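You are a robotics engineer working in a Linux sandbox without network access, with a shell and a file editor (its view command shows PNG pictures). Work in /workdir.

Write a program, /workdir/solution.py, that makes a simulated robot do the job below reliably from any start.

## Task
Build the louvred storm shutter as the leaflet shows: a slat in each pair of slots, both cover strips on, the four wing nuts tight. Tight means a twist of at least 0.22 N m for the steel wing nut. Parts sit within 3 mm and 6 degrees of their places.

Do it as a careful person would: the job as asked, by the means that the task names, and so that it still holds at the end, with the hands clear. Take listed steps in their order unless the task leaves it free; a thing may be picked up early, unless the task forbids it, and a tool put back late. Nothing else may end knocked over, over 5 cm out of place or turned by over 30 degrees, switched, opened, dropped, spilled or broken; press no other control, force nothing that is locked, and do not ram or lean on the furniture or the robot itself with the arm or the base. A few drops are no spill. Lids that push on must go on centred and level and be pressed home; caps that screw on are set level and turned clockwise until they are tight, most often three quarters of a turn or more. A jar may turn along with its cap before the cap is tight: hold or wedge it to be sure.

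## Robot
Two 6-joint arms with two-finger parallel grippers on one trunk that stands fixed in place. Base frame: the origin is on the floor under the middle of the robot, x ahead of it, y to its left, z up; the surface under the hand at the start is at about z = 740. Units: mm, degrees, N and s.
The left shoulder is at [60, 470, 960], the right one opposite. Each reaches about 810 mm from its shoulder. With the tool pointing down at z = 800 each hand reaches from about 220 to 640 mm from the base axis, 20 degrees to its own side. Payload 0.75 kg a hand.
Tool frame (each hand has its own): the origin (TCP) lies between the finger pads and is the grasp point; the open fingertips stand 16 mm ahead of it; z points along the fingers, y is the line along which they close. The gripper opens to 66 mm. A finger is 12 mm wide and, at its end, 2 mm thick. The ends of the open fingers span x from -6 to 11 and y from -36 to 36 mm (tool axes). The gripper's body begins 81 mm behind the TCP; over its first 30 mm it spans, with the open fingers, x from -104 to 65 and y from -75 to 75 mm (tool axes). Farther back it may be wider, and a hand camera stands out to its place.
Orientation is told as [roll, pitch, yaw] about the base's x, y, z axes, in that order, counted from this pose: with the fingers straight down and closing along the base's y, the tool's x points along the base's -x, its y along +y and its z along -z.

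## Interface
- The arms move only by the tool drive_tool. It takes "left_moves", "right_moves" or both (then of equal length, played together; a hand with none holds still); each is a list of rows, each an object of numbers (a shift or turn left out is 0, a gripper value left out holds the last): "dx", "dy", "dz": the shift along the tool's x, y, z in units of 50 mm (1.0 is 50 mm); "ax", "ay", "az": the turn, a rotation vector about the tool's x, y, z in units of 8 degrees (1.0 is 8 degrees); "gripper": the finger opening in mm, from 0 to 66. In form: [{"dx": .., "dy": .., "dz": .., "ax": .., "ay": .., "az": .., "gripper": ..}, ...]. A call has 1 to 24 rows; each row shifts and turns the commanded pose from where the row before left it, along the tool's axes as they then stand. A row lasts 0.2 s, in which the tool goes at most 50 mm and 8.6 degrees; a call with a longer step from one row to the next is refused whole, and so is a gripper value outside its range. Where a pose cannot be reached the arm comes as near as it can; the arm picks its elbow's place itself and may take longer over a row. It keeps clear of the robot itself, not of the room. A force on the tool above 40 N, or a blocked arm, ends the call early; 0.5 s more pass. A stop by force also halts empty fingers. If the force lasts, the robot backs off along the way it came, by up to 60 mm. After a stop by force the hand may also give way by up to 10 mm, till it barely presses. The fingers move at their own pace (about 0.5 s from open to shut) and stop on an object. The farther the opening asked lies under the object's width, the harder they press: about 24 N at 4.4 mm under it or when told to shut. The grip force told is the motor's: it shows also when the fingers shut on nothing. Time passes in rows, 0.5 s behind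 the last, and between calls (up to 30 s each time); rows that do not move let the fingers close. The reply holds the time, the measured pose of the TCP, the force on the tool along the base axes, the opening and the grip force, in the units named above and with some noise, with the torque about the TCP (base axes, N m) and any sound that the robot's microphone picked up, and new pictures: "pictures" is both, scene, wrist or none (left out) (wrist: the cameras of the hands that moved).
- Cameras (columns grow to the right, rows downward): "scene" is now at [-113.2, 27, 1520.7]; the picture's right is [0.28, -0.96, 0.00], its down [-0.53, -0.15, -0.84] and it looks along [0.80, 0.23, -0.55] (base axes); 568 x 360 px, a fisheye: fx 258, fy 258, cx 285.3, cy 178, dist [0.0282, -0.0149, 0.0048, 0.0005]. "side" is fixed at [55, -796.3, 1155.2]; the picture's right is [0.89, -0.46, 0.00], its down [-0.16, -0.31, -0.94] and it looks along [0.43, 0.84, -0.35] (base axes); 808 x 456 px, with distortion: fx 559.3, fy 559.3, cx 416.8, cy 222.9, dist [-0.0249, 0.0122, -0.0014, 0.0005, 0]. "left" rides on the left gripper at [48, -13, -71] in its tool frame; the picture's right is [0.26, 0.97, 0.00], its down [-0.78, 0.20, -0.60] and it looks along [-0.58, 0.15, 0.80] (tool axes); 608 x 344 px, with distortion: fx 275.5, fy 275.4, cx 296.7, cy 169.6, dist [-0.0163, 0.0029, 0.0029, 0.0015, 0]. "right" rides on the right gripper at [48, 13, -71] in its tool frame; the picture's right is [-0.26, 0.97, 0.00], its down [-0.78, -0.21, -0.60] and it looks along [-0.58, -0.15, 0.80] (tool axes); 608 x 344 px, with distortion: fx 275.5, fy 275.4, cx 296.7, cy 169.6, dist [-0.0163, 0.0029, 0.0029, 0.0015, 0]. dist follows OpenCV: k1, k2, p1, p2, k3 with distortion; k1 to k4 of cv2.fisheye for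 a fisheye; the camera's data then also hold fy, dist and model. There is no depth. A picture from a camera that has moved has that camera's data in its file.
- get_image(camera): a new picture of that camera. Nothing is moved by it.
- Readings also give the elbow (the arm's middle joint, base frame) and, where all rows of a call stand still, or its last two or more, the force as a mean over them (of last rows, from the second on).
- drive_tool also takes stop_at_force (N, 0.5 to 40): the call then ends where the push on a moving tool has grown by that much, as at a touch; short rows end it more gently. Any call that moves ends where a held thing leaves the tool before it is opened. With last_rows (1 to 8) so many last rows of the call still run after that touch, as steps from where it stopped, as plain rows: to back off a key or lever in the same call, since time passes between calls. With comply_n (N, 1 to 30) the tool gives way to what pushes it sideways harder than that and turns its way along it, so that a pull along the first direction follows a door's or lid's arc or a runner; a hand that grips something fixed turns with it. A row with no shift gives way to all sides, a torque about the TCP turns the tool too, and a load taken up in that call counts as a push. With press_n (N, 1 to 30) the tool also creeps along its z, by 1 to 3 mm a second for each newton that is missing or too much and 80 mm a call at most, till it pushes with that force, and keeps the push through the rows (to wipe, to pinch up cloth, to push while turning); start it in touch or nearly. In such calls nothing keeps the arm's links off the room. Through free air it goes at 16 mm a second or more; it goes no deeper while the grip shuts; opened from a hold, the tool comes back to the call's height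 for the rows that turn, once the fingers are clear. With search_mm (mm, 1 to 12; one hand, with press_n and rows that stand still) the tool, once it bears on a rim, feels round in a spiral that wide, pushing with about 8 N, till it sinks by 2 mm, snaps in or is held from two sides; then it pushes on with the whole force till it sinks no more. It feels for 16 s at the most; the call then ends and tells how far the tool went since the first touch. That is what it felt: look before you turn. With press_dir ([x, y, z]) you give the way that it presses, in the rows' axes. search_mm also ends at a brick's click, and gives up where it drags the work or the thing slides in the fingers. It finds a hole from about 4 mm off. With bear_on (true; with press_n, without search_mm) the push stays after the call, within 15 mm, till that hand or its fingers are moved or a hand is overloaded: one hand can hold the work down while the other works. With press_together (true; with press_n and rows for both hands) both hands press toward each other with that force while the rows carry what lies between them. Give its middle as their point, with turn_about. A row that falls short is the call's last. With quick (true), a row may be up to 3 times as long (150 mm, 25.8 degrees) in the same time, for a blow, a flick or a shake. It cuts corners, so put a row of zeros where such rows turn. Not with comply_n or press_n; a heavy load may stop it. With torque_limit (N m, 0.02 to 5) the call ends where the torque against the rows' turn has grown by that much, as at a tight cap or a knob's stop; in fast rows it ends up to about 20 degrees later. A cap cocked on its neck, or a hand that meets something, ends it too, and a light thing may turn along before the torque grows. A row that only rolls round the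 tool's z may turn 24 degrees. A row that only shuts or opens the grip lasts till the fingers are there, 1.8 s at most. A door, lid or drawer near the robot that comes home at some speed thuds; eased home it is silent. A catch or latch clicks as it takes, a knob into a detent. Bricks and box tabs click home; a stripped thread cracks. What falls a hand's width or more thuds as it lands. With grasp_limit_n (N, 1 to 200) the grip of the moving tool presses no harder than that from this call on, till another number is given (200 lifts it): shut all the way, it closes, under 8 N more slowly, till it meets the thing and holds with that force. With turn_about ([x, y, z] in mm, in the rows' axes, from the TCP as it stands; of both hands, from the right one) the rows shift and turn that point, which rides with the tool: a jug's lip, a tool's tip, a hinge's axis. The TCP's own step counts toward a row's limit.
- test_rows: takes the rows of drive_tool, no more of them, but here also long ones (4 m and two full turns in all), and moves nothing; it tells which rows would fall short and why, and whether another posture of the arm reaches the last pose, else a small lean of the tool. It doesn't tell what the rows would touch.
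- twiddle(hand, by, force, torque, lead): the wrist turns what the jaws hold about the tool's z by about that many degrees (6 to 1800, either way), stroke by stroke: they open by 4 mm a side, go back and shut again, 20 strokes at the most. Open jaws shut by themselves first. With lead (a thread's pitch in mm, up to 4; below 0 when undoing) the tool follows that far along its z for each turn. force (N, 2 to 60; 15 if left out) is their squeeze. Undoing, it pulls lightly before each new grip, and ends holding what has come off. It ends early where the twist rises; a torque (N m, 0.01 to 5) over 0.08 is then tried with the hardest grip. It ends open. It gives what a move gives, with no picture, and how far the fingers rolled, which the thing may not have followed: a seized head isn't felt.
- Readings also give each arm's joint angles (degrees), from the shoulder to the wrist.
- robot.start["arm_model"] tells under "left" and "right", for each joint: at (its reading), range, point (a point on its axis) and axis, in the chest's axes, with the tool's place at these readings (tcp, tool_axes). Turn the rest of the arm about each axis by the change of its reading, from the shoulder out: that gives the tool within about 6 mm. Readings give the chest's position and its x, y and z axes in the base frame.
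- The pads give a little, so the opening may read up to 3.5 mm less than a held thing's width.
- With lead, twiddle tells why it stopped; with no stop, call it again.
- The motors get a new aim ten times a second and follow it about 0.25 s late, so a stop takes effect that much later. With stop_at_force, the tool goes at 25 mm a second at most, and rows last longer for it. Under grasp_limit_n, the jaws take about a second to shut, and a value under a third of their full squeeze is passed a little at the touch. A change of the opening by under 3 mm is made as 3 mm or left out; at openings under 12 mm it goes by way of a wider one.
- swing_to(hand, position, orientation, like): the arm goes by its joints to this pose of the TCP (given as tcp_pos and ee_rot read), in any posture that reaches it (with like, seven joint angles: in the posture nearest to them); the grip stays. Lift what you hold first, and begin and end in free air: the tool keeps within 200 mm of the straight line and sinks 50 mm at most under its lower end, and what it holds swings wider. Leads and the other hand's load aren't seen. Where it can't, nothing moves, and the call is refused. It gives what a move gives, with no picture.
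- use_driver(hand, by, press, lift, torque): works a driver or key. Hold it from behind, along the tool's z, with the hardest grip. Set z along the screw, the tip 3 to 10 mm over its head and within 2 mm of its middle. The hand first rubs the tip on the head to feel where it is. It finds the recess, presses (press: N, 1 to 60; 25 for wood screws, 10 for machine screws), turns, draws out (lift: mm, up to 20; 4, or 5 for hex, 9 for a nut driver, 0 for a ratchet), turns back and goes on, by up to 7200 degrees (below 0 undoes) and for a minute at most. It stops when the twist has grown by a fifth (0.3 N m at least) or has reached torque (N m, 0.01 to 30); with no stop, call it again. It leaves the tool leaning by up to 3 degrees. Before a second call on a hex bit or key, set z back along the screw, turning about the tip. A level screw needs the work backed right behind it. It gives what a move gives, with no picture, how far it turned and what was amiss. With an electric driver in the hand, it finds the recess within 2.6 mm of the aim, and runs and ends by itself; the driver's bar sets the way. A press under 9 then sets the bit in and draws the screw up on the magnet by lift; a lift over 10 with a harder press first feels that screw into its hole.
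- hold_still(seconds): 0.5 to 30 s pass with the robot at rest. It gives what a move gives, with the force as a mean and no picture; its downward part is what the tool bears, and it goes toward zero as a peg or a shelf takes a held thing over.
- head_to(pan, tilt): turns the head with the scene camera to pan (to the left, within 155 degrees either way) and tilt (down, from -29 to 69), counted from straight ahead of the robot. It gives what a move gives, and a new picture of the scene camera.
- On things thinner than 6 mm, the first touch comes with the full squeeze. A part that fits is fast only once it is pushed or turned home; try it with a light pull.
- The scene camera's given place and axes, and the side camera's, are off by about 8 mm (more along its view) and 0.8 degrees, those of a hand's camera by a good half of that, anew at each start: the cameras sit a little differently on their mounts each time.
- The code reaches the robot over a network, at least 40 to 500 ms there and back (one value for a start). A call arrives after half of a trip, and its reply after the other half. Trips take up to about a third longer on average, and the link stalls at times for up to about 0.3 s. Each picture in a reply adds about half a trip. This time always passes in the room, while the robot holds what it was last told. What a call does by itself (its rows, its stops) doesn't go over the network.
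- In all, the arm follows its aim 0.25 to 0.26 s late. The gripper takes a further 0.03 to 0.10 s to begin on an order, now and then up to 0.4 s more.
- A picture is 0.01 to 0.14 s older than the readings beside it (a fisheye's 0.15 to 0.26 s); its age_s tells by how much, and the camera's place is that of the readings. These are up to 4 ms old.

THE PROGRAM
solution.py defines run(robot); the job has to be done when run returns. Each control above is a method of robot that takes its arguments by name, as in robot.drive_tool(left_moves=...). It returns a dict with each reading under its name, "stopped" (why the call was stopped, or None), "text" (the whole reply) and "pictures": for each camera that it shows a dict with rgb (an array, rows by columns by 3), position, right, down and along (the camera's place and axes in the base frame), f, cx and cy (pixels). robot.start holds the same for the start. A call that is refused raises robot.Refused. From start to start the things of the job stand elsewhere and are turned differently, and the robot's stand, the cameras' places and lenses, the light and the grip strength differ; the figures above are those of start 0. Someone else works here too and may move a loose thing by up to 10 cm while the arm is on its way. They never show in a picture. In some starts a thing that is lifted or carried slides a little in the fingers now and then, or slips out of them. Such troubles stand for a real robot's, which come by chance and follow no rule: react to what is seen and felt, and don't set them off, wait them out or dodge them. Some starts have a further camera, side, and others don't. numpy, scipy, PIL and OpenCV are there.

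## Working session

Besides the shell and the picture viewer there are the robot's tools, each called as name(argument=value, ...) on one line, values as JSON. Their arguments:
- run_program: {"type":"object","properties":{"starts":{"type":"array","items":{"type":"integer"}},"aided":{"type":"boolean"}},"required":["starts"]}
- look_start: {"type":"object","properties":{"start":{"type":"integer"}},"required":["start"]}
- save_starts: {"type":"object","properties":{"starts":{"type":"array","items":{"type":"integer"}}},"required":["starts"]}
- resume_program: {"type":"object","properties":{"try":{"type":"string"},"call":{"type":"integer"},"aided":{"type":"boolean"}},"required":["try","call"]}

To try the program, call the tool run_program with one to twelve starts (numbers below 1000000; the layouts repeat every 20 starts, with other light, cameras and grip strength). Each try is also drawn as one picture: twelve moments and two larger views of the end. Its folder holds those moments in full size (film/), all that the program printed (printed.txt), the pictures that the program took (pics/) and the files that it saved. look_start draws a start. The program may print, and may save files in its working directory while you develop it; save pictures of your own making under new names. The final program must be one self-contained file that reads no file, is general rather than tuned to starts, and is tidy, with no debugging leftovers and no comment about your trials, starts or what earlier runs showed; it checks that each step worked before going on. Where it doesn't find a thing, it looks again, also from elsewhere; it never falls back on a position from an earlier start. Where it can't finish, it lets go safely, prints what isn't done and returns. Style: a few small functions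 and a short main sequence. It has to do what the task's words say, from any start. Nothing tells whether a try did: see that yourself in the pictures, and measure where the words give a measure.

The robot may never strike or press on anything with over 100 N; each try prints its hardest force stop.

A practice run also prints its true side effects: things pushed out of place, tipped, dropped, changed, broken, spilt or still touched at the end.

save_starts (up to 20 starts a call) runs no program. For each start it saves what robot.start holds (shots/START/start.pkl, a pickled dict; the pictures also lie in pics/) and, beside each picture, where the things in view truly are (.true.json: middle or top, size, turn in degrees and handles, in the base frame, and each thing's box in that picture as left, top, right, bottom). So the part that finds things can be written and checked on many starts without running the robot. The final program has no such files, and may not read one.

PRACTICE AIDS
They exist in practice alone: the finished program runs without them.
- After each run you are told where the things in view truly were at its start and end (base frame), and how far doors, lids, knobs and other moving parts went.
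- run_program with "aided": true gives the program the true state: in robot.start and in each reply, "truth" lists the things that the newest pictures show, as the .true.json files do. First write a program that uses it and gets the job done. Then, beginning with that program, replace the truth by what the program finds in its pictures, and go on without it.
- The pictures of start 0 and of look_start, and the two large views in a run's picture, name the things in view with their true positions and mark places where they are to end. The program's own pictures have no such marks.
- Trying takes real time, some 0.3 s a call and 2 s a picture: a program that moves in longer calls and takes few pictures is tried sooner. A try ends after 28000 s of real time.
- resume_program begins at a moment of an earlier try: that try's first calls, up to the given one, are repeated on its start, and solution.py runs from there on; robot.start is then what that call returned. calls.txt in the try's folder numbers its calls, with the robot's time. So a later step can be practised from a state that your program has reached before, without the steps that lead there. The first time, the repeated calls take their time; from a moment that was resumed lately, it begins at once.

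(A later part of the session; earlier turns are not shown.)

```bash
cd /workdir; ls; wc -l src/*.py; cat dev.py; cat solution.py; cat drv_all.py
```

```text
__pycache__
ana.py
crop.py
cropsk.py
dev.py
drv_all.py
fits.pkl
lib0.py
ls_starts.py
mont.py
nutholds.pkl
nutholds2.pkl
o1.txt
o2.txt
pics
runs
shots
sol_full.py
solution.py
src
src_v0
src_v1
src_v2
src_v3
start0
t1.py
t10.py
t11.py
t12.py
t13.py
t14.py
t15.py
t16.py
t17.py
t18.py
t19.py
t2.py
t20.py
t21.py
t22.py
t23.py
t24.py
t25.py
t26.py
t27.py
t28.py
t29.py
t3.py
t30.py
t31.py
t32.py
t33.py
t34.py
t35.py
t36.py
t37.py
t38.py
t39.py
t4.py
t40.py
t41.py
t42.py
t5.py
t6.py
t7.py
t8.py
t9.py
truth.py
v
vis0.py
   87 src/a_base.py
   68 src/b_parts.py
  215 src/c_vision.py
  248 src/d_arm.py
  113 src/e_calib.py
  197 src/f_bench.py
  225 src/g_handling.py
  207 src/h_steps.py
   25 src/z_main.py
 1385 total
"""Development helpers: joins the source parts, logs, checkpoints."""
import glob, pickle, sys, os, types, numpy as np
np.set_printoptions(suppress=True, linewidth=170, precision=2)
LOG=[None]; CALLS=[0]
def note(*a):
    s=' '.join(str(np.round(x,2)) if isinstance(x,(float,np.ndarray,np.floating)) else str(x) for x in a)
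    if LOG[0]: LOG[0].write(f'[{CALLS[0]}] {s}\n'); LOG[0].flush()
    else: print(s)
def load():
    m=types.ModuleType('core'); m.note=note; m.sketch=sketch; sys.modules['core']=m
    for f in sorted(glob.glob('/workdir/src/*.py')): exec(compile(open(f).read(),f,'exec'),m.__dict__)
    m.View.__getstate__=lambda v:{'lens':v.lens,'pose':v.pose}
    def vcopy(v):
        w=object.__new__(m.View); w.__dict__.update(v.__dict__); return w
    m.View.__copy__=vcopy
    m.View.__setstate__=lambda v,d:v.__init__(d['lens'],d['pose'])
    m.Kind.__getstate__=lambda k:{'name':k.name}
    return m
class Spy:
    def __init__(s,robot,calls=0):
        s._r=robot; s.start=robot.start; s.Refused=robot.Refused; CALLS[0]=calls; LOG[0]=open('log.txt','w'); s.last=robot.start
    def __getattr__(s,n):
        def f(**k):
            CALLS[0]+=1; r=getattr(s._r,n)(**k)
            if 'left_tcp_pos' in r: s.last=r
            if r.get('stopped'): note('STOP',n,r['stopped'])
            if 'sound' in r or 'heard' in r: note('SOUND',r.get('sound'),r.get('heard'))
            return r
        return f
    def __getstate__(s): return {}
    def __setstate__(s,d): pass
def save(name,obj):
    BENCH[0]=obj
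    pickle.dump((CALLS[0],obj),open(name+'.pkl','wb')); note('checkpoint',name,CALLS[0])
def restore(path): return pickle.load(open(path,'rb'))
SK=[0]; BENCH=[None]
def sketch(view,items,zoom=2):
    import cv2,core
    im=cv2.resize(view.lens['rgb'][...,::-1],None,fx=zoom,fy=zoom,interpolation=cv2.INTER_CUBIC)
    for m,P in items:
        seen,pts,_=m.visible(view,P)
        for u in view.project(core.apply(P,pts[seen])): cv2.circle(im,tuple(((u+.5)*zoom).astype(int)),1,(0,0,255),-1)
    SK[0]+=1; cv2.imwrite(f'sk{CALLS[0]:04d}_{SK[0]}.jpg',im)
    if BENCH[0]: pickle.dump((view.lens,view.pose,[P for m,P in items],BENCH[0]),open(f'sk{CALLS[0]:04d}_{SK[0]}.pkl','wb'))
def relink(b,robot=None):
    import core
    K={k.name:k for k in vars(core).values() if isinstance(k,core.Kind)}
    for a in b.arms:
        a.robot=robot
        if hasattr(a,'bias'): a.command=a.command-a.bias; del a.bias
    for p in b.loose+b.built+[a.load for a in b.arms if a.load]: p.kind=K[p.kind.name]
    return b
def resume(robot,name):
    t=robot.start['time']
    for f in sorted(glob.glob(f'/workdir/runs/*/{name}.pkl'),reverse=True):
        n,b=restore(f)
        if any(abs(a.reply['time']-t)<1.5 and np.allclose(a.reply['left_tcp_pos'],robot.start['left_tcp_pos'],atol=1.5) for a in b.arms):
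            for a in b.arms:
                if not hasattr(a,'lens'):
                    import core; from t20 import pic; a.lens=core.View(pic(sorted(glob.glob(os.path.dirname(f)+f'/pics/*{a.name}.png'))[0]),None)
            robot=Spy(robot,n); BENCH[0]=b; note('resumed',f); return robot,relink(b,robot),os.path.dirname(f)
    raise SystemExit('no checkpoint')
def trace():
    import core
    out=open('trace.txt','w'); send=core.Arm.send
    def f(a,commands,gripper=None,**o):
        goal=commands[-1]+core.sag(commands[-1]); r=send(a,commands,gripper,**o); p=a.pose
        out.write(f"[{CALLS[0]}] {a.name[0]} n{len(commands)} g{gripper} q{np.round(a.q,2)} e{np.round(a.q-goal,2)} p{np.round(p[:3,3],1)} low{a.points(p)[:,2].min():.0f} F{a.force} M{a.reply[a.name+'_moment']} o{a.opening}\n".replace('  ',' ').replace('  ',' ')); out.flush(); return r
    core.Arm.send=f

def _lens_state(v):
    return {k:x for k,x in v.__dict__.items() if k not in ('rgb',)}
import sys,pickle,traceback; sys.path.insert(0,'/workdir')
import dev; from dev import note,sketch
c=dev.load(); from core import *
def run(robot):
    name='prepare'
    try:
        robot,b,d=dev.resume(robot,'strip1'); dev.trace()
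        for name,f,p in [(f'nut{i}',fit_nut,s) for i,s in enumerate(STUDS[:3])]:
            persist(b,f,p); dev.save(name,b)
        c.TWIST=1.6
        for nut in b.built[-3::2]:
            note('OVERTIGHTEN')
            arm,arc=arc_for(b,nut); arc=arc[:35]; arm.grip(54); arm.travel(shift(z=30)@arc[0]); arm.line(arc[0],step=5)
            for _ in range(2):
                step,most=stroke(arm,arc); arm.follow([arm.joints_for(pose) for pose in [*arc[step:0:-2], arc[0]]])
        for a in b.arms: a.park()
        print('done')
    except Exception: note(traceback.format_exc()); print('EXCEPTION',name)
import sys,pickle,traceback; sys.path.insert(0,'/workdir')
import dev; from dev import note,sketch
c=dev.load(); from core import *
def run(robot):
    name='prepare'
    try:
        robot=dev.Spy(robot,0); dev.trace(); b=Bench(robot)
        prepare(b,robot); b.survey()
        note('found',[sum(p.kind is k for p in b.loose) for k in (SLAT,STRIP,NUT)])
        dev.save('surveyed',b)
        steps=[(f'slat{i}',fit_slat,s) for i,s in enumerate(SLOTS)]+[(f'strip{i}',fit_strip,x) for i,x in enumerate((108,-108))]+[(f'nut{i}',fit_nut,s) for i,s in enumerate(STUDS)]
        for name,f,p in steps:
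            persist(b,f,p); dev.save(name,b)
        for a in b.arms: a.park()
        print('done')
    except Exception: note(traceback.format_exc()); print('EXCEPTION',name)
```

```bash
cd /workdir; cat src/a_base.py src/b_parts.py src/c_vision.py
```

```text
import copy
import functools
import itertools
from collections import namedtuple

import cv2
import numpy as np
from numpy.linalg import inv, norm
from scipy.optimize import least_squares


class Failed(Exception):
    """A step did not work."""


# ---------------------------------------------------------------- geometry

X, Y, Z = np.eye(3)


def shift(x=0.0, y=0.0, z=0.0):
    pose = np.eye(4)
    pose[:3, 3] = x, y, z
    return pose


def turn(vector):
    """The pose that turns by a rotation vector, in degrees."""
    pose = np.eye(4)
    pose[:3, :3] = cv2.Rodrigues(np.radians(np.asarray(vector, float)))[0]
    return pose


def twist(six):
    return shift(*six[:3]) @ turn(six[3:])


def untwist(pose):
    """The shift and the rotation vector of a pose."""
    r = pose[:3, :3]
    sine = np.array([r[2, 1] - r[1, 2], r[0, 2] - r[2, 0], r[1, 0] - r[0, 1]]) / 2
    angle = np.arctan2(norm(sine), (np.trace(r) - 1) / 2)
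    vector = sine / np.sinc(angle / np.pi) if angle < 3 else cv2.Rodrigues(r.copy())[0].ravel()
    return np.r_[pose[:3, 3], np.degrees(vector)]


def apply(pose, points):
    return np.asarray(points, float) @ pose[:3, :3].T + pose[:3, 3]


def between(a, b, part):
    return a @ twist(untwist(inv(a) @ b) * part)


def unit(vectors):
    return vectors / (norm(vectors, axis=-1, keepdims=True) + 1e-9)


def heading(vector):
    return np.degrees(np.arctan2(vector[1], vector[0]))


def wrap(angle, period=360):
    return (angle + period / 2) % period - period / 2


def grid(low, high, step):
    axes = [np.linspace(a, b, int(np.ceil((b - a) / step)) + 1) for a, b in zip(low, high)]
    return np.stack(np.meshgrid(*axes, indexing="ij"), -1).reshape(-1, len(axes))


def cloud(boxes, step=16):
    return np.concatenate([grid(low, high, step) for low, high in boxes])


def gap(points, things):
    """The least distance from points to things, each a pose and its boxes (low corner, high corner)."""
    least = np.inf
    for pose, boxes in things:
        local = apply(inv(pose), points)
        for low, high in boxes:
            least = min(least, np.square(np.maximum(low - local, local - high).clip(0)).sum(1).min())
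    return np.sqrt(least)


DOWN = turn(180 * Y)
RANDOM = np.random.default_rng(0)


# ---------------------------------------------------------------- the parts
# The world's origin lies on the table under the middle of the shutter frame: x ahead, y to the left, z up.

TABLE = 740
FRAME_TOP = 43.3
FRAME_BARS = [((90, -184, 0), (126, 184, FRAME_TOP)), ((-126, -184, 0), (-90, 184, FRAME_TOP)),
              ((-126, 158, 0), (126, 184, FRAME_TOP)), ((-126, -184, 0), (126, -158, FRAME_TOP))]
NUT_HALF = np.array([((3.5, -5, 0), (7, 5, 12)), ((-5, 3.5, 0), (5, 7, 12)), ((7, -2, 8), (19, 2, 13)), ((14, -2, 13), (18, 2, 19))])
NUT_BOXES = [*NUT_HALF, *np.sort(NUT_HALF * (-1, -1, 1), axis=1)]
SLOTS = [126 - 36 * i for i in range(8)]
STRIP_TOP, STUD_TOP = 55.3, 63.5
STUDS = [(108, 120), (108, -120), (-108, 120), (-108, -120)]
LEAFLET_BOXES = [((0.46 * z - 8, -216, z), (210, 216, z + 35)) for z in range(0, 280, 35)]
BEHIND_THE_FRAME = (shift(185) @ turn(25 * Y), [((0, -280, 0), (200, 280, 320))])
TEAL, WHITE, YELLOW, STEEL = (-1, 0.6, 0.4), (0.3, 0.3, 0.4), (0.5, 0.5, -1), (-0.5, 0, 1)


def frame_edges():
    top, edges = FRAME_TOP, []
    for s in (1, -1):
        edges += [((126 * s, -184, top), (126 * s, 184, top), Z, s * X), ((-126, 184 * s, top), (126, 184 * s, top), Z, s * Y),
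                  ((126 * s, -140, 0), (126 * s, 140, 0), -Z, s * X), ((-80, 184 * s, 0), (80, 184 * s, 0), -Z, s * Y),
                  ((-90, 158.1 * s, top), (90, 158.1 * s, top), Z, -s * Y), ((-90, 158.1 * s, 0), (90, 158.1 * s, 0), -Z, -s * Y),
                  ((90 * s, -158, 0), (90 * s, 158, 0), -Z, -s * X)]
        tooth = 158
        for y in SLOTS:
            left, right = y - 12.7, y - 25.6
            edges += [((90 * s, tooth, top), (90 * s, left, top), Z, -s * X),
                      ((100.2 * s, left, top), (100.2 * s, right, top), Z, -s * X),
                      ((90 * s, left, top), (100.2 * s, left, top), Z, -Y)]
            tooth = right
    return edges


def box_edges(low, high):
    edges = []
    for axis in range(3):
        i, j = (axis + 1) % 3, (axis + 2) % 3
        for side_i, side_j in ((1, 1), (1, -1), (-1, 1), (-1, -1)):
            first, second = side_i * np.eye(3)[i], side_j * np.eye(3)[j]
            start = np.where(first + second > 0, high, low)
            edges.append((start, np.where(np.eye(3)[axis], high, start), first, second))
    return edges


def ring_edges(middle, radius, angles=range(0, 360, 30)):
    """The rim of a level disc or, with a radius below zero, of a hole."""
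    rays = [turn(angle * Z)[:3, :2].T for angle in angles]
    return [(middle + radius * out - along, middle + radius * out + along, Z, out) for out, along in rays]


def strip_edges():
    return box_edges((-184, -18, 0), (184, 18, 12)) + ring_edges(12 * Z + 120 * X, -4.6) + ring_edges(12 * Z - 120 * X, -4.6)


def nut_edges():
    flanks = [a + b for a in (0, 180) for b in range(30, 151, 20)]
    edges = ring_edges(12 * Z, -4.15) + ring_edges(12 * Z, 7.2, flanks) + [(a, b, -up, out) for a, b, up, out in ring_edges(0 * Z, 8.6, flanks)]
    for angle in flanks:
        out, before, after = (turn((angle + by) * Z)[:3, 0] for by in (0, -15, 15))
        edges += [(8.6 * out + Z, 7.3 * out + 11 * Z, before + 0.13 * Z, after + 0.13 * Z)]
    for s in (1, -1):
        wing = np.array([(7.3, 0, 12.7), (11, 0, 17.5), (16.5, 0, 20), (19.3, 0, 17.5), (19, 0, 13.5), (11, 0, 4.3)]) * (s, 1, 1)
        edges += [(a + 1.75 * out, b + 1.75 * out, np.cross(b - a, s * Y), out) for a, b in zip(wing, wing[1:]) for out in (Y, -Y)]
        edges += [(wing[3] - 2 * Y, wing[3] + 2 * Y, Z + s * X, s * X)]
    return edges


# ---------------------------------------------------------------- pictures

# A fitted pose; how many edge points bear it out, their share along the part's worse axis and in all; how firmly they fix it.
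Fit = namedtuple("Fit", "pose hits share overall information")
Match = namedtuple("Match", "points indices pixels normals weights")


class View:
    """A picture, with the pose of its camera in the world."""

    def __init__(self, picture, pose):
        self.lens, self.pose = picture, pose
        self.rgb = cv2.GaussianBlur(picture["rgb"].astype(np.float32), (0, 0), 0.7)
        self.height, self.width = self.rgb.shape[:2]
        soft = cv2.GaussianBlur(self.rgb, (0, 0), 1.2)
        most, least = soft.max(2), soft.min(2)
        black = ((most < 85) & (most - least < 0.3 * most + 2)).astype(np.uint8)
        block = np.ones((5, 5))
        self.covered = cv2.dilate(cv2.morphologyEx(black, cv2.MORPH_OPEN, block), block)

    def moved(self, by):
        view = copy.copy(self)
        view.pose = by @ self.pose
        return view

    def project(self, points):
        """Pixels of world points; what lies far out of view lands outside the picture."""
        p, lens, k = apply(inv(self.pose), points), self.lens, self.lens["dist"]
        x, y = (p[..., i] / np.maximum(p[..., 2], 1e-3) for i in (0, 1))
        r2 = x * x + y * y + 1e-12
        if lens["model"] == "fisheye":
            t = np.arctan(np.sqrt(r2))
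            gain = t * (1 + k[0] * t**2 + k[1] * t**4 + k[2] * t**6 + k[3] * t**8) / np.sqrt(r2)
            u, v = x * gain, y * gain
        else:
            near = r2 < 4
            r2 = np.minimum(r2, 4)
            gain = 1 + k[0] * r2 + k[1] * r2**2 + k[4] * r2**3
            u = x * gain + near * (2 * k[2] * x * y + k[3] * (r2 + 2 * x * x))
            v = y * gain + near * (2 * k[3] * x * y + k[2] * (r2 + 2 * y * y))
        return np.stack([u * lens["f"] + lens["cx"], v * lens["fy"] + lens["cy"]], -1).clip(-5e3, 5e3)

    def inside(self, pixels, margin=3):
        return np.all((pixels > margin) & (pixels < np.array([self.width, self.height]) - 1 - margin), -1)

    def shows(self, point):
        pixel = self.project(point)
        return self.inside(pixel) and not self.covered[int(pixel[1]), int(pixel[0])]

    def outline(self, things, scale=1.0):
        """The shape of things, each a pose and its boxes, in the picture shrunk by scale."""
        mask = np.zeros((round(self.height * scale), round(self.width * scale)), np.uint8)
        for pose, boxes in things:
            for low, high in boxes:
                points = apply(pose, grid(low, high, 10))
                local = apply(inv(self.pose), points)
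                points = points[(local[:, 2] > 3) & (abs(local[:, :2]).max(1) < 2 * local[:, 2])]
                if len(points) > 2:
                    corners = np.round(((self.project(points) + 0.5) * scale - 0.5) * 16).astype(np.int32)
                    cv2.fillConvexPoly(mask, cv2.convexHull(corners), 1, cv2.LINE_8, 4)
        return mask

    def against_table(self):
        """How much bluer and how much brighter than the brown table each pixel is, as logarithms."""
        red, green, blue = np.moveaxis(np.log(self.rgb + 5), 2, 0)
        brown = (self.covered == 0) & (blue < red - 0.2) & (green < red - 0.15)
        return [image - (np.median(image[brown]) if brown.any() else 0) for image in (blue - red, green)]


def sample(image, pixels):
    u, v = pixels[..., 0].astype(np.float32), pixels[..., 1].astype(np.float32)
    return cv2.remap(image, u, v, cv2.INTER_LINEAR, borderMode=cv2.BORDER_REPLICATE)


def told_pose(picture):
    """The camera's pose in the base frame, as the picture tells it."""
    u, _, vt = np.linalg.svd(np.c_[picture["right"], picture["down"], picture["along"]])
    pose = shift(*picture["position"])
    pose[:3, :3] = u @ vt
    return pose


def hidden(eye, points, boxes):
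    """Which points a box (low corner, high corner) hides from the eye."""
    ray = points - eye + 1e-9
    low, high = np.moveaxis(np.array(boxes, float), 1, 0)[:, :, None]
    a, b = (low + 0.8 - eye) / ray, (high - 0.8 - eye) / ray
    enter, leave = np.minimum(a, b).max(2), np.maximum(a, b).min(2)
    return ((enter < leave) & (enter < 1) & (enter > 0)).any(0)


class Model:
    """A part as points on its edges, each with the edge's direction and the normals of its two faces.
    The radius rounds the edges; on a part with shine, an edge of the wrong colour still counts that much."""

    def __init__(self, edges, boxes, colour, step=4, radius=0, shine=0):
        rows = []
        for a, b, *normals in np.array(edges, float):
            length = norm(b - a)
            count = max(1, round(length / step))
            trim = min(2.0, 0.3 * length) / length
            parts = np.linspace(trim, 1 - trim, count) if count > 1 else [0.5]
            rows += [[a + (b - a) * t, (b - a) / length, *unit(np.array(normals))] for t in parts]
        self.points, self.along, self.first, self.second = np.moveaxis(np.array(rows), 1, 0)
        self.crosswise = abs(self.along[:, 0]) < 0.7
        self.boxes, self.colour, self.radius, self.shine = boxes, np.array(colour, np.float32), radius, shine

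    def visible(self, view, pose, screens=()):
        """Which edge points are in view, where they show on the part, and the direction that leads into their brighter face."""
        eye = apply(inv(pose), view.pose[:3, 3])
        sight = unit(eye - self.points)
        facing = np.array([(sight * n).sum(1) for n in (self.first, self.second)])
        points = self.points + self.radius * (unit(abs(facing[1:].T) * self.first + abs(facing[:1].T) * self.second) - self.first - self.second)
        world = apply(pose, points)
        seen = (facing.max(0) > 0.1) & view.inside(view.project(world))
        for screen_pose, boxes in [(pose, self.boxes), *screens]:
            seen[seen] = ~hidden(apply(inv(screen_pose), view.pose[:3, 3]), apply(inv(screen_pose), world[seen]), boxes)
        light = np.where(facing > 0.03, [self.first @ pose[2, :3], self.second @ pose[2, :3]], -9)
        seen &= abs(light[0] - light[1]) > 0.3
        first_wins = (light[0] > light[1])[:, None]
        own, other = np.where(first_wins, self.first, self.second), np.where(first_wins, self.second, self.first)
        return seen, points, own * (own * other).sum(1, keepdims=True) - other

    def insight(self, eye):
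        """How much each edge point moves across the line of sight as the part shifts and turns, mm for mm."""
        sight = eye - self.points
        across = np.cross(sight, self.along) / np.square(sight).sum(1, keepdims=True)
        levers = np.sqrt(np.square(self.points).mean(0).sum() - np.square(self.points).mean(0))
        return np.c_[across, np.cross(self.points, across) / levers]

    def match(self, view, pose, reach, screens=()):
        """The edge points in view, each with its index and the pixel, normal and weight of an edge within reach pixels."""
        seen, points, inward = self.visible(view, pose, screens)
        points = points[seen]
        if not len(points):
            return Match(points, np.zeros(0, int), points[:, :2], points[:, :2], np.zeros(0))
        pixels = view.project(apply(pose, points))
        along = unit(view.project(apply(pose, points + 0.3 * self.along[seen])) - pixels)
        normal = along[:, ::-1] * [-1, 1]
        normal *= np.sign(((view.project(apply(pose, points + 0.3 * inward[seen])) - pixels) * normal).sum(1))[:, None]
        steps = np.arange(-reach - 1, reach + 1.01, 0.5)
        line = pixels[:, None] + steps[:, None] * normal[:, None]
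        profile = sum(sample(view.rgb, line + k * along[:, None]) for k in (-1, 0, 1)) / 3
        slope, steps = profile[:, 2:] - profile[:, :-2], steps[1:-1]
        strength = np.clip(6 * slope @ self.colour, self.shine * norm(slope, axis=2), norm(slope, axis=2))
        covered = sample(view.covered, line)[:, 1:-1] > 0
        peak = (strength >= np.roll(strength, 1, 1)) & (strength > np.roll(strength, -1, 1)) & (strength > 3) & ~covered
        peak[:, [0, -1]] = False
        score = np.sqrt(strength) * peak * np.exp(-0.5 * (steps / reach) ** 2)
        row, best = np.arange(len(points)), score.argmax(1).clip(1, len(steps) - 2)
        a, b, c = (strength[row, best + k] for k in (-1, 0, 1))
        offset = steps[best] + 0.5 * np.clip(0.5 * (a - c) / np.minimum(a - 2 * b + c, -1e-6), -0.5, 0.5)
        weight, free = np.minimum(b / 12, 1) * (score[row, best] > 0), ~covered[:, len(steps) // 2]
        return Match(points[free], np.flatnonzero(seen)[free], (pixels + offset[:, None] * normal)[free], normal[free], weight[free])

    def fit(self, views, pose, spread, reaches=(12, 8, 5, 3, 2.5), screens=(), about=np.eye(4), nudge=np.zeros(6)):
        """The pose that lays the edges on the pictures; spread is how far each freedom of the frame about may be off."""
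        prior, moved = 1 / np.square(np.asarray(spread, float) + 1e-4), twist(nudge)
        start, back = pose @ about, inv(about)
        for reach in reaches:
            matches = [self.match(view, start @ moved @ back, reach, screens) for view in views]
            index, weight = np.concatenate([m.indices for m in matches]), np.concatenate([m.weights for m in matches])

            def misfit(by):
                return np.concatenate([((v.project(apply(start @ by @ back, m.points)) - m.pixels) * m.normals).sum(1) for v, m in zip(views, matches)])

            error = misfit(moved)
            slopes = np.stack([(misfit(moved @ twist(0.01 * e)) - error) / 0.01 for e in np.eye(6)], 1)
            for _ in range(3):
                weighted = slopes.T * weight / (1 + (4 * error / reach) ** 2) ** 2
                information = weighted @ slopes
                pull = weighted @ error + prior * untwist(moved)
                moved = moved @ twist(-np.linalg.solve(information + np.diag(prior), pull))
                error = misfit(moved)
        pixels_per_mm = max(view.lens["f"] / norm(view.pose[:3, 3] - pose[:3, 3]) for view in views)
        hit, crosswise = (abs(error) < 0.8 + 0.5 * pixels_per_mm) & (weight > 0), self.crosswise[index]
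        share = min(hit[crosswise == way].sum() / max((crosswise == way).sum(), 10) for way in set(self.crosswise))
        return Fit(start @ moved @ back, hit.sum(), share, hit.sum() / max(len(hit), 20), information)

    def search(self, views, pose, spread, tries=12, **options):
        """The best of fits that begin here and there within the spread."""
        nudges = np.random.default_rng(0).normal(size=(tries, 6)) * spread
        best = self.fit(views, pose, spread, **options)
        for nudge in nudges:
            if best.share > 0.88:
                break
            best = max(best, self.fit(views, pose, spread, nudge=nudge, **options), key=lambda fit: fit.hits * (fit.share + 0.2))
        return best


def mosaic(views, images, low, high, z, step):
    """Images of the views laid on the level plane z, rows along x and columns along y; near views count most."""
    x, y = np.meshgrid(np.arange(low[0], high[0], step), np.arange(low[1], high[1], step), indexing="ij")
    places, total, weights = np.stack([x, y, np.full(x.shape, z)], -1), 0, 1e-6
    for view, image in zip(views, images):
        pixels = view.project(places)
        weight = view.inside(pixels, 0) * (sample(view.covered, pixels) == 0) * (300 / norm(places - view.pose[:3, 3], axis=2)) ** 4
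        total, weights = total + weight * sample(np.float32(image), pixels), weights + weight
    return np.float32(total / weights)


def best_places(image, template, angles):
    """The peaks (score, row and column, angle) at which the template covers the image, the best first."""
    size, best, turned = int(np.hypot(*template.shape)) | 1, np.full(image.shape, -1e9), np.zeros(image.shape)
    for angle in angles:
        matrix = cv2.getRotationMatrix2D(((template.shape[1] - 1) / 2, (template.shape[0] - 1) / 2), float(angle), 1)
        matrix[:, 2] += (size - np.array(template.shape[::-1])) / 2
        cover = cv2.filter2D(image, -1, cv2.warpAffine(template, matrix, (size, size)), borderType=cv2.BORDER_CONSTANT)
        turned[cover > best] = angle
        best = np.maximum(best, cover)
    peaks = np.argwhere(best >= cv2.dilate(best, np.ones((13, 13))))
    found = [(best[tuple(p)] / template.clip(0).sum(), p, turned[tuple(p)]) for p in peaks]
    return sorted(found, key=lambda peak: -peak[0])
```

```bash
cd /workdir; cat src/d_arm.py src/e_calib.py
```

```text
# ---------------------------------------------------------------- the arms

UPPER_ARM, UPPER_ARM_SET, FOREARM, HAND = 305.85, 11.22, 300.05, 199.7
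LOWEST, HIGHEST = np.array([-120, -60, 23, -150, 16, -172]), np.array([120, 69.5, 165, 150, 121, 172])
HAND_BODY = [((-22, -76, -102), (22, 76, -72)), ((20, -25, -94), (66, 25, -66)),
             ((-110, -24, -155), (-30, 24, -92)), ((-38, -32, -230), (25, 32, -100))]
BODY_POINTS = cloud(HAND_BODY)
FOREARM_BOX = ((-35, -35, -FOREARM), (35, 35, 20))
STAND = [((-300, -480, -220), (132, 480, -122)), ((-80, -80, -122), (80, 80, 60)),
         ((-300, 300, -122), (30, 640, 800)), ((-300, -640, -122), (30, -300, 800))]
FINGERTIP = DOWN @ shift(-3.5, 0, -16)
CRUISE = 100


def finger_boxes(opening, solid=True):
    """The tapering fingers as a stack of boxes, or as the cross-sections at which these begin."""
    depths, boxes = (16, 16, 12, 8, 4, 0, -5, -12, -25, -40, -72), []
    for front, back in zip(depths, depths[1:]):
        low, high, thick = (np.interp(-back, (-16, 12, 40, 72), v) for v in ((-1.5, -12, -23, -33), (8.5, 16, 24, 33), (2, 15, 27, 27)))
        boxes += [((low, y, back), (high, y + thick, front if solid else back)) for y in (opening / 2, -opening / 2 - thick)]
    return boxes


@functools.lru_cache(None)
def finger_points(opening):
    return cloud(finger_boxes(opening, False), 12)


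def forward(q):
    """The tool's pose, seen from the shoulder, at six joint angles."""
    elbow = turn(q[0] * Z) @ turn((q[1] + UPPER_ARM_SET) * Y) @ shift(z=UPPER_ARM)
    wrist = elbow @ turn((q[2] - UPPER_ARM_SET) * Y) @ shift(z=FOREARM)
    return wrist @ turn(q[3] * Z) @ turn(q[4] * Y) @ turn(q[5] * Z) @ shift(z=HAND)


def inverse(pose):
    """The joint angles, elbow up, for a pose seen from the shoulder; the arm stretches where it is too short."""
    wrist = pose[:3, 3] - HAND * pose[:3, 2]
    d = norm(wrist)
    slope = np.degrees(np.arccos(wrist[2] / d))
    upper = slope - np.degrees(np.arccos(min(1, (UPPER_ARM**2 + d * d - FOREARM**2) / (2 * UPPER_ARM * d))))
    fore = slope + np.degrees(np.arccos(min(1, (FOREARM**2 + d * d - UPPER_ARM**2) / (2 * FOREARM * d))))
    r = (turn(heading(wrist) * Z) @ turn(fore * Y)).T @ pose
    return np.array([heading(wrist), upper - UPPER_ARM_SET, fore - upper + UPPER_ARM_SET,
                     heading(r[:2, 2]), np.degrees(np.arccos(np.clip(r[2, 2], -1, 1))), heading((-r[2, 0], r[2, 1]))])


def sag(q):
    """How far the arm's weight bends each joint from its command."""
    angles = np.radians([q[1] + UPPER_ARM_SET, q[1] + q[2], q[3], q[4]])
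    (upper, fore, roll, pitch), cosine = np.sin(angles), np.cos(angles)
    return np.array([0, 1.06 * upper + 0.52 * fore, 0.7 * fore, -0.45 * roll * pitch * fore,
                     0.4 * (cosine[2] * cosine[3] * fore + pitch * cosine[1]), 0])


def drag(q):
    """How far friction makes each joint trail its command."""
    return np.array([0.33, 0.28 + 0.36 * sag(q)[1], 0.38, 0.17, 0.15, 0.23])


class Arm:
    """One arm, commanded by joint angles. Its true pose is the reading corrected by base, zero and mount."""

    def __init__(self, robot, name):
        self.robot, self.name = robot, name
        self.side = 1 if name == "left" else -1
        self.shoulder = shift(60, 470 * self.side, 960)
        self.base, self.zero = self.shoulder, np.zeros(6)
        self.other, self.load, self.held, self.leaflet = None, None, None, BEHIND_THE_FRAME
        self.read(robot.start)
        self.lens = View(robot.start["pictures"][name], None)
        self.mount = inv(self.shoulder @ forward(self.q)) @ told_pose(self.lens.lens)
        self.command = self.q - sag(self.q)
        self.rest_posture = np.array([20 * self.side, -25, 105, 0, 95, 0.0])

    def read(self, reply):
        self.reply = reply
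        roll, pitch, yaw = reply[self.name + "_ee_rot"]
        told = shift(*reply[self.name + "_tcp_pos"]) @ turn(yaw * Z) @ turn(pitch * Y) @ turn(roll * X) @ DOWN
        self.q = inverse(inv(self.shoulder) @ told)
        self.opening, self.grip_force = reply[self.name + "_opening"], reply[self.name + "_grip_force"]
        self.force = np.array(reply[self.name + "_contact_force"])
        self.torque = reply[self.name + "_moment"][2]
        if self.load:
            self.load.pose = self.pose @ self.held

    def take_in(self, reply):
        """Reads both arms, and notices a part that has left the fingers."""
        for arm in (self, self.other):
            arm.read(reply)
        for arm in (self, self.other):
            if arm.load and arm.opening < 1:
                name, arm.load = arm.load.kind.name, None
                note("DROP", name, arm.name, arm.pose[:3, 3])
                raise Failed(f"the {name} has slipped out of the fingers")

    def pose_at(self, q):
        return self.base @ forward(q + self.zero)

    def joints_for(self, pose):
        return inverse(inv(self.base) @ pose) - self.zero

    @property
    def pose(self):
        return self.pose_at(self.q)

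    def slack(self, pose):
        """The degrees left to the nearest joint limit at this pose; below zero it is out of reach."""
        q = self.joints_for(pose)
        return min((q - LOWEST).min(), (HIGHEST - q).min())

    def send(self, commands, gripper=None, **options):
        """Plays joint commands, one to a row. A torque_limit ends them early, and so does a nut that turns in the fingers."""
        poses = [forward(c) for c in [self.command, *commands]]
        steps = [untwist(inv(a) @ b) / np.repeat([50, 8], 3) for a, b in zip(poses, poses[1:])]
        rows = [dict(zip(("dx", "dy", "dz", "ax", "ay", "az"), step.tolist())) for step in steps]
        if gripper is not None:
            rows[0]["gripper"] = float(gripper)
        for i in range(0, len(rows), 24):
            reply = self.robot.drive_tool(**{self.name + "_moves": rows[i:i + 24]}, **options)
            trouble = reply["stopped"] or ("as far as the arm can" in reply["text"] and "it cannot go on")
            self.read(reply)
            self.command = self.q - sag(self.q) if trouble else commands[:i + 24][-1]
            self.take_in(reply)
            if trouble and not self.load and ("torque" in trouble or "held thing" in trouble):
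                return
            if trouble:
                note("SHORT", self.name, self.reply["text"][self.reply["text"].find("as far as") - 60:][:200])
                raise Failed(f"the {self.name} arm is stopped: {trouble}")

    def follow(self, path, **options):
        """Runs through joint angles, each commanded ahead by the sag and the friction that it will meet."""
        rows, before, last = [], self.q, self.command
        for q in np.clip(path, LOWEST - 2, HIGHEST + 2):
            command = q - sag(q) + drag(q) * np.tanh((q - before) / 0.05)
            for count in itertools.count(1):
                part = np.linspace(last, command, count + 1)
                steps = np.array([untwist(inv(forward(a)) @ forward(b)) for a, b in zip(part, part[1:])])
                if norm(steps[:, :3], axis=1).max() < 48 and norm(steps[:, 3:], axis=1).max() < 8.4:
                    break
            rows, before, last = [*rows, *part[1:]], q, command
        self.send(rows, **options)

    def line(self, *poses, step=10):
        """Goes straight from pose to pose, by step mm a row."""
        path = []
        for start, end in zip([self.pose, *poses], poses):
            way = untwist(inv(start) @ end)
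            count = int(max(norm(way[:3]) / step, norm(way[3:]) / min(step, 8))) + 1
            path += [self.joints_for(between(start, end, (i + 1) / count)) for i in range(count)]
        self.follow(path)

    def miss(self, pose, points, ahead=np.zeros(3)):
        """How far these points of the tool are from where they would be at a pose; the way ahead counts less."""
        errors = apply(self.pose, points) - apply(pose, points)
        return norm(errors - 0.7 * np.outer(errors @ ahead, ahead), axis=1).max()

    def settle(self, pose, tolerance, points=((0, 0, 12),), ahead=np.zeros(3), tries=14):
        """Nudges each joint across its friction until these points of the tool are within tolerance."""
        target, boost = self.joints_for(pose), np.zeros(6)
        for _ in range(tries):
            if self.miss(pose, points, ahead) < tolerance:
                return True
            before, error = self.q, target - self.q
            way, active = np.sign(error), abs(error) > [0.06, 0.06, 0.1, 0.15, 0.15, 0.15]
            self.send([np.where(active, target + (drag(target) + boost) * way, before) - sag(target)])
            moved = active & ((self.q - before) * way > 0.1)
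            self.command = self.command + 0.5 * moved * (self.q - sag(target) + drag(target) * way - self.command)
            boost = np.where(active & ~moved, boost + 0.1, 0)
        return self.miss(pose, points, ahead) < tolerance

    def grip(self, opening, **options):
        self.send([self.command] * 2, gripper=opening, **options)
        return self.opening

    def open(self):
        if self.opening < 60:
            self.grip(66)

    def rest(self):
        self.take_in(self.robot.hold_still(seconds=0.5))

    def look(self):
        self.rest()
        view = View(self.robot.get_image(camera=self.name)["pictures"][self.name], self.pose @ self.mount)
        view.covered &= cv2.dilate(view.outline([(self.pose, finger_boxes(self.opening)), *self.other.shape()]), np.ones((17, 17)))
        return view

    def forearm(self, q):
        return self.pose_at(q) @ inv(turn(q[3] * Z) @ turn(q[4] * Y) @ turn(q[5] * Z) @ shift(z=HAND))

    def forearm_points(self, q):
        return apply(self.forearm(q), cloud([FOREARM_BOX], 70))

    def shape(self):
        """The hand and the forearm as they stand."""
        return [(self.pose, HAND_BODY + finger_boxes(self.opening)), (self.forearm(self.q), [FOREARM_BOX])]

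    def points(self, pose):
        """Points of the hand, and of what it holds, with the tool at this pose."""
        load = [apply(self.held, self.load.kind.cloud)] if self.load else []
        return apply(pose, np.concatenate([BODY_POINTS, finger_points(round(self.opening)), *load]))

    def tall_things(self):
        load = [(self.other.load.pose, self.other.load.kind.boxes)] if self.other.load else []
        return [self.leaflet, (self.base, STAND), (self.other.base, STAND), *self.other.shape(), *load]

    def room(self, q, things):
        """The arm's distance from these things in this posture; none unless it is above all that lies on the table."""
        points = self.points(self.pose_at(q))
        return gap(np.r_[points, self.forearm_points(q)], things) if points[:, 2].min() > CRUISE - 10 else 0

    def raised(self, pose):
        """The posture at, or straight above, this pose in which the hand may travel."""
        rise = max(0, CRUISE - self.points(pose)[:, 2].min())
        return self.joints_for(shift(z=rise) @ pose).clip(LOWEST, HIGHEST)

    def route(self, start, goal):
        """Postures by way of which the hand gets freely from one to the other."""
        things, random = self.tall_things(), np.random.default_rng(0)
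        least = np.clip(min(self.room(start, things), self.room(goal, things)) - 1, 3, 18)
        for trial in range(300):
            vias = [start + (goal - start) * part for part in np.sort(random.uniform(0, 1, min(trial, 1 + trial % 2)))]
            vias = [(q + min(1, trial / 30) * random.normal((0, -15, -5, 0, 0, 0), (12, 10, 15, 15, 15, 5)) - (0, 6, 0, 0, 0, 0)).clip(LOWEST, HIGHEST) for q in vias]
            legs = [np.linspace(a, b, int(abs(b - a).max() / 3) + 3)[1:] for a, b in zip([start, *vias], [*vias, goal])]
            if all(self.room(q, things) > (18 if trial < 100 else least) for q in random.permutation(np.concatenate(legs)[:-1])):
                return [*vias, goal]
        raise Failed(f"the {self.name} arm finds no free way")

    def travel(self, pose):
        """Goes up, over and down to a pose; an empty other hand gets out of the way first."""
        if not self.other.load and pose is not None:
            self.other.park()
        if not self.load and self.grip_force > 5 and self.opening > 1:
            self.grip(min(66, self.opening + 12))
        start = self.raised(self.pose)
        if abs(start - self.q).max() > 1:
            self.line(self.pose_at(start), step=15)
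        for q in self.route(start, self.rest_posture if pose is None else self.raised(pose)):
            self.follow([q])
        if pose is not None and self.points(pose)[:, 2].min() < CRUISE:
            self.line(pose, step=15)

    def park(self):
        if abs(self.q - self.rest_posture).max() > 5:
            self.travel(None)


# ---------------------------------------------------------------- calibration on the frame

FRAME = Model(frame_edges(), FRAME_BARS, TEAL)
FREE = (50, 50, 50, 10, 10, 10)


def is_teal(rgb):
    return (rgb @ np.float32(TEAL) > 0.25 * rgb[..., 1] + 2).astype(np.float32)


def find_frame(robot):
    """A view of the head camera, and the frame's pose in the base frame that it shows."""
    for pan, tilt in ((0, 52), (20, 60), (-20, 42)):
        picture = robot.head_to(pan=pan, tilt=tilt)["pictures"]["scene"]
        view = View(picture, told_pose(picture))
        low, step = np.array([100, -600]), 4
        teal = mosaic([view], [is_teal(view.rgb)], low, (900, 600), TABLE + 30, step)
        ring = np.ones((252 // step, 368 // step), np.float32)
        ring[12:-12, 10:-10] = -0.3
        score, middle, yaw = best_places(teal, ring, range(-40, 41, 2))[0]
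        if score > 0.5:
            rough = shift(*(low + step * middle), TABLE) @ turn(yaw * Z)
            return view, FRAME.fit([view], rough, (20, 20, 0, 0, 0, 3), (4, 3, 2, 2)).pose
    raise Failed("the frame is not to be seen")


def find_leaflet(view, frame):
    """The room that the leaflet takes up."""
    low, step = frame[:2, 3] + (140, -400), 4
    pale = mosaic([view], [np.sign(view.against_table()[0] - 0.16) * (1 - is_teal(view.rgb))], low, low + (200, 800), TABLE, step)
    foot = np.pad(np.ones((3, 416 // step), np.float32), ((3, 0), (4, 4)), constant_values=-1)
    score, middle, yaw = best_places(pale, foot, range(-24, 25))[0]
    pose = inv(frame) @ shift(*(low + step * middle), TABLE) @ turn(yaw * Z)
    note("leaflet", untwist(pose)[[0, 1, 5]], score)
    return (pose, LEAFLET_BOXES) if score > 0.7 else BEHIND_THE_FRAME


def frame_in(view):
    """The frame's fit in a hand camera's picture whose pose may be several degrees off."""
    small = cv2.resize(view.rgb, None, fx=0.25, fy=0.25, interpolation=cv2.INTER_AREA)
    free = cv2.resize(view.covered, small.shape[1::-1], interpolation=cv2.INTER_NEAREST) == 0
    teal, best = np.pad((2 * is_teal(small) - 1) * free, 12), (-np.inf, None)
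    for roll in (-6, -3, 0, 3, 6):
        rolled = view.pose @ turn(roll * Z) @ inv(view.pose)
        _, score, _, place = cv2.minMaxLoc(cv2.matchTemplate(teal, np.float32(view.outline([(rolled, FRAME_BARS)], 0.25)), cv2.TM_CCORR))
        if score > best[0]:
            pan, tilt = np.degrees((np.array(place) - 12) * 3.6 / view.lens["f"])
            best = (score, view.pose @ turn((-tilt, pan, 0)) @ inv(view.pose) @ rolled)
    return FRAME.fit([view], best[1], FREE, (14, 10, 7, 5, 3, 2.5, 2.5))


def calibration_postures(arm, count):
    """Postures, as unlike each other as can be, in which the hand's camera has a good view of the frame."""
    random, lens, things, found = np.random.default_rng(0), arm.lens, arm.tall_things(), []
    while len(found) < 120:
        roll, pitch, yaw = random.uniform((-50, -35, -130), (50, 40, 130))
        pose = shift(*random.uniform((-260, -300, 130), (20, 300, 270))) @ turn(yaw * Z) @ turn(pitch * Y) @ turn(roll * X) @ DOWN
        lens.pose = pose @ arm.mount
        if arm.slack(pose) > 6 and lens.pose[2, 3] > 170 and arm.room(arm.joints_for(pose), things) > 35:
            pixels = lens.project(FRAME.points[::8])
            if (lens.inside(pixels) & (sample(lens.covered, pixels[None])[0] == 0)).mean() > 0.5:
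                found.append(arm.joints_for(pose))
    found = np.array(found)
    scaled, chosen = found / found.std(0), [0]
    while len(chosen) < count:
        chosen.append(norm(scaled[:, None] - scaled[chosen], axis=2).min(1).argmax())
    rest, order = [found[i] for i in chosen], [arm.q]
    while rest:
        order.append(rest.pop(int(np.argmin([abs(q - order[-1]).max() for q in rest]))))
    return order[1:]


def solve_calibration(arm, sightings, base, mount):
    """Fits the arm's base, joint zeros and camera mount to sightings (joints, view, fit); returns their misfits."""
    spread = np.repeat([20, 2, 3, 4, 0.5], [3, 3, 6, 3, 3])
    floor = np.diag(np.repeat([0.3, 0.05], 3) ** 2)
    cameras = [inv(fit.pose) @ view.pose for _, view, fit in sightings]
    weights = []
    for camera, (_, _, fit) in zip(cameras, sightings):
        carry = np.stack([untwist(inv(camera) @ twist(1e-3 * e) @ camera) * 1e3 for e in np.eye(6)], 1)
        doubt = carry @ inv(fit.information + 1e-4 * np.eye(6)) @ carry.T
        weights.append(np.linalg.cholesky(inv(doubt + floor)).T)

    def misfit(x):
        arm.base, arm.zero, arm.mount = base @ twist(x[:6]), x[6:12], mount @ twist(x[12:])
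        errors = [w @ untwist(inv(arm.pose_at(s[0]) @ arm.mount) @ camera) for s, camera, w in zip(sightings, cameras, weights)]
        return np.concatenate([*errors, x / spread])

    solution = least_squares(misfit, np.zeros(18), loss="soft_l1", x_scale=spread, ftol=1e-4)
    return norm(misfit(solution.x)[:-18].reshape(-1, 6), axis=1)


def calibrate(arm):
    """Finds where the hand truly is, from views of the frame in many postures."""
    base, mount, shots = arm.base, arm.mount, []
    for q in calibration_postures(arm, 16):
        arm.travel(arm.pose_at(q))
        view = arm.look()
        shots.append((arm.q, view))
    for sight in (frame_in, frame_in, lambda view: FRAME.fit([view], np.eye(4), FREE, (4, 2.5, 2))):
        sightings = [(q, view, sight(view)) for q, view in shots]
        good = [s for s in sightings if s[2].share > 0.5 and s[2].hits > 100]
        if len(good) < 3:
            raise Failed(f"the {arm.name} hand's camera does not find the frame")
        misfits = solve_calibration(arm, good, base, mount)
        for q, view in shots:
            view.pose = arm.pose_at(q) @ arm.mount
        note("calib", arm.name, len(good), np.median(misfits), misfits.max())
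    note(arm.zero, untwist(inv(base) @ arm.base), untwist(inv(mount) @ arm.mount))
    if np.median(misfits) > 4 or len(good) < 8:
        raise Failed(f"the {arm.name} arm's views of the frame do not agree")
```

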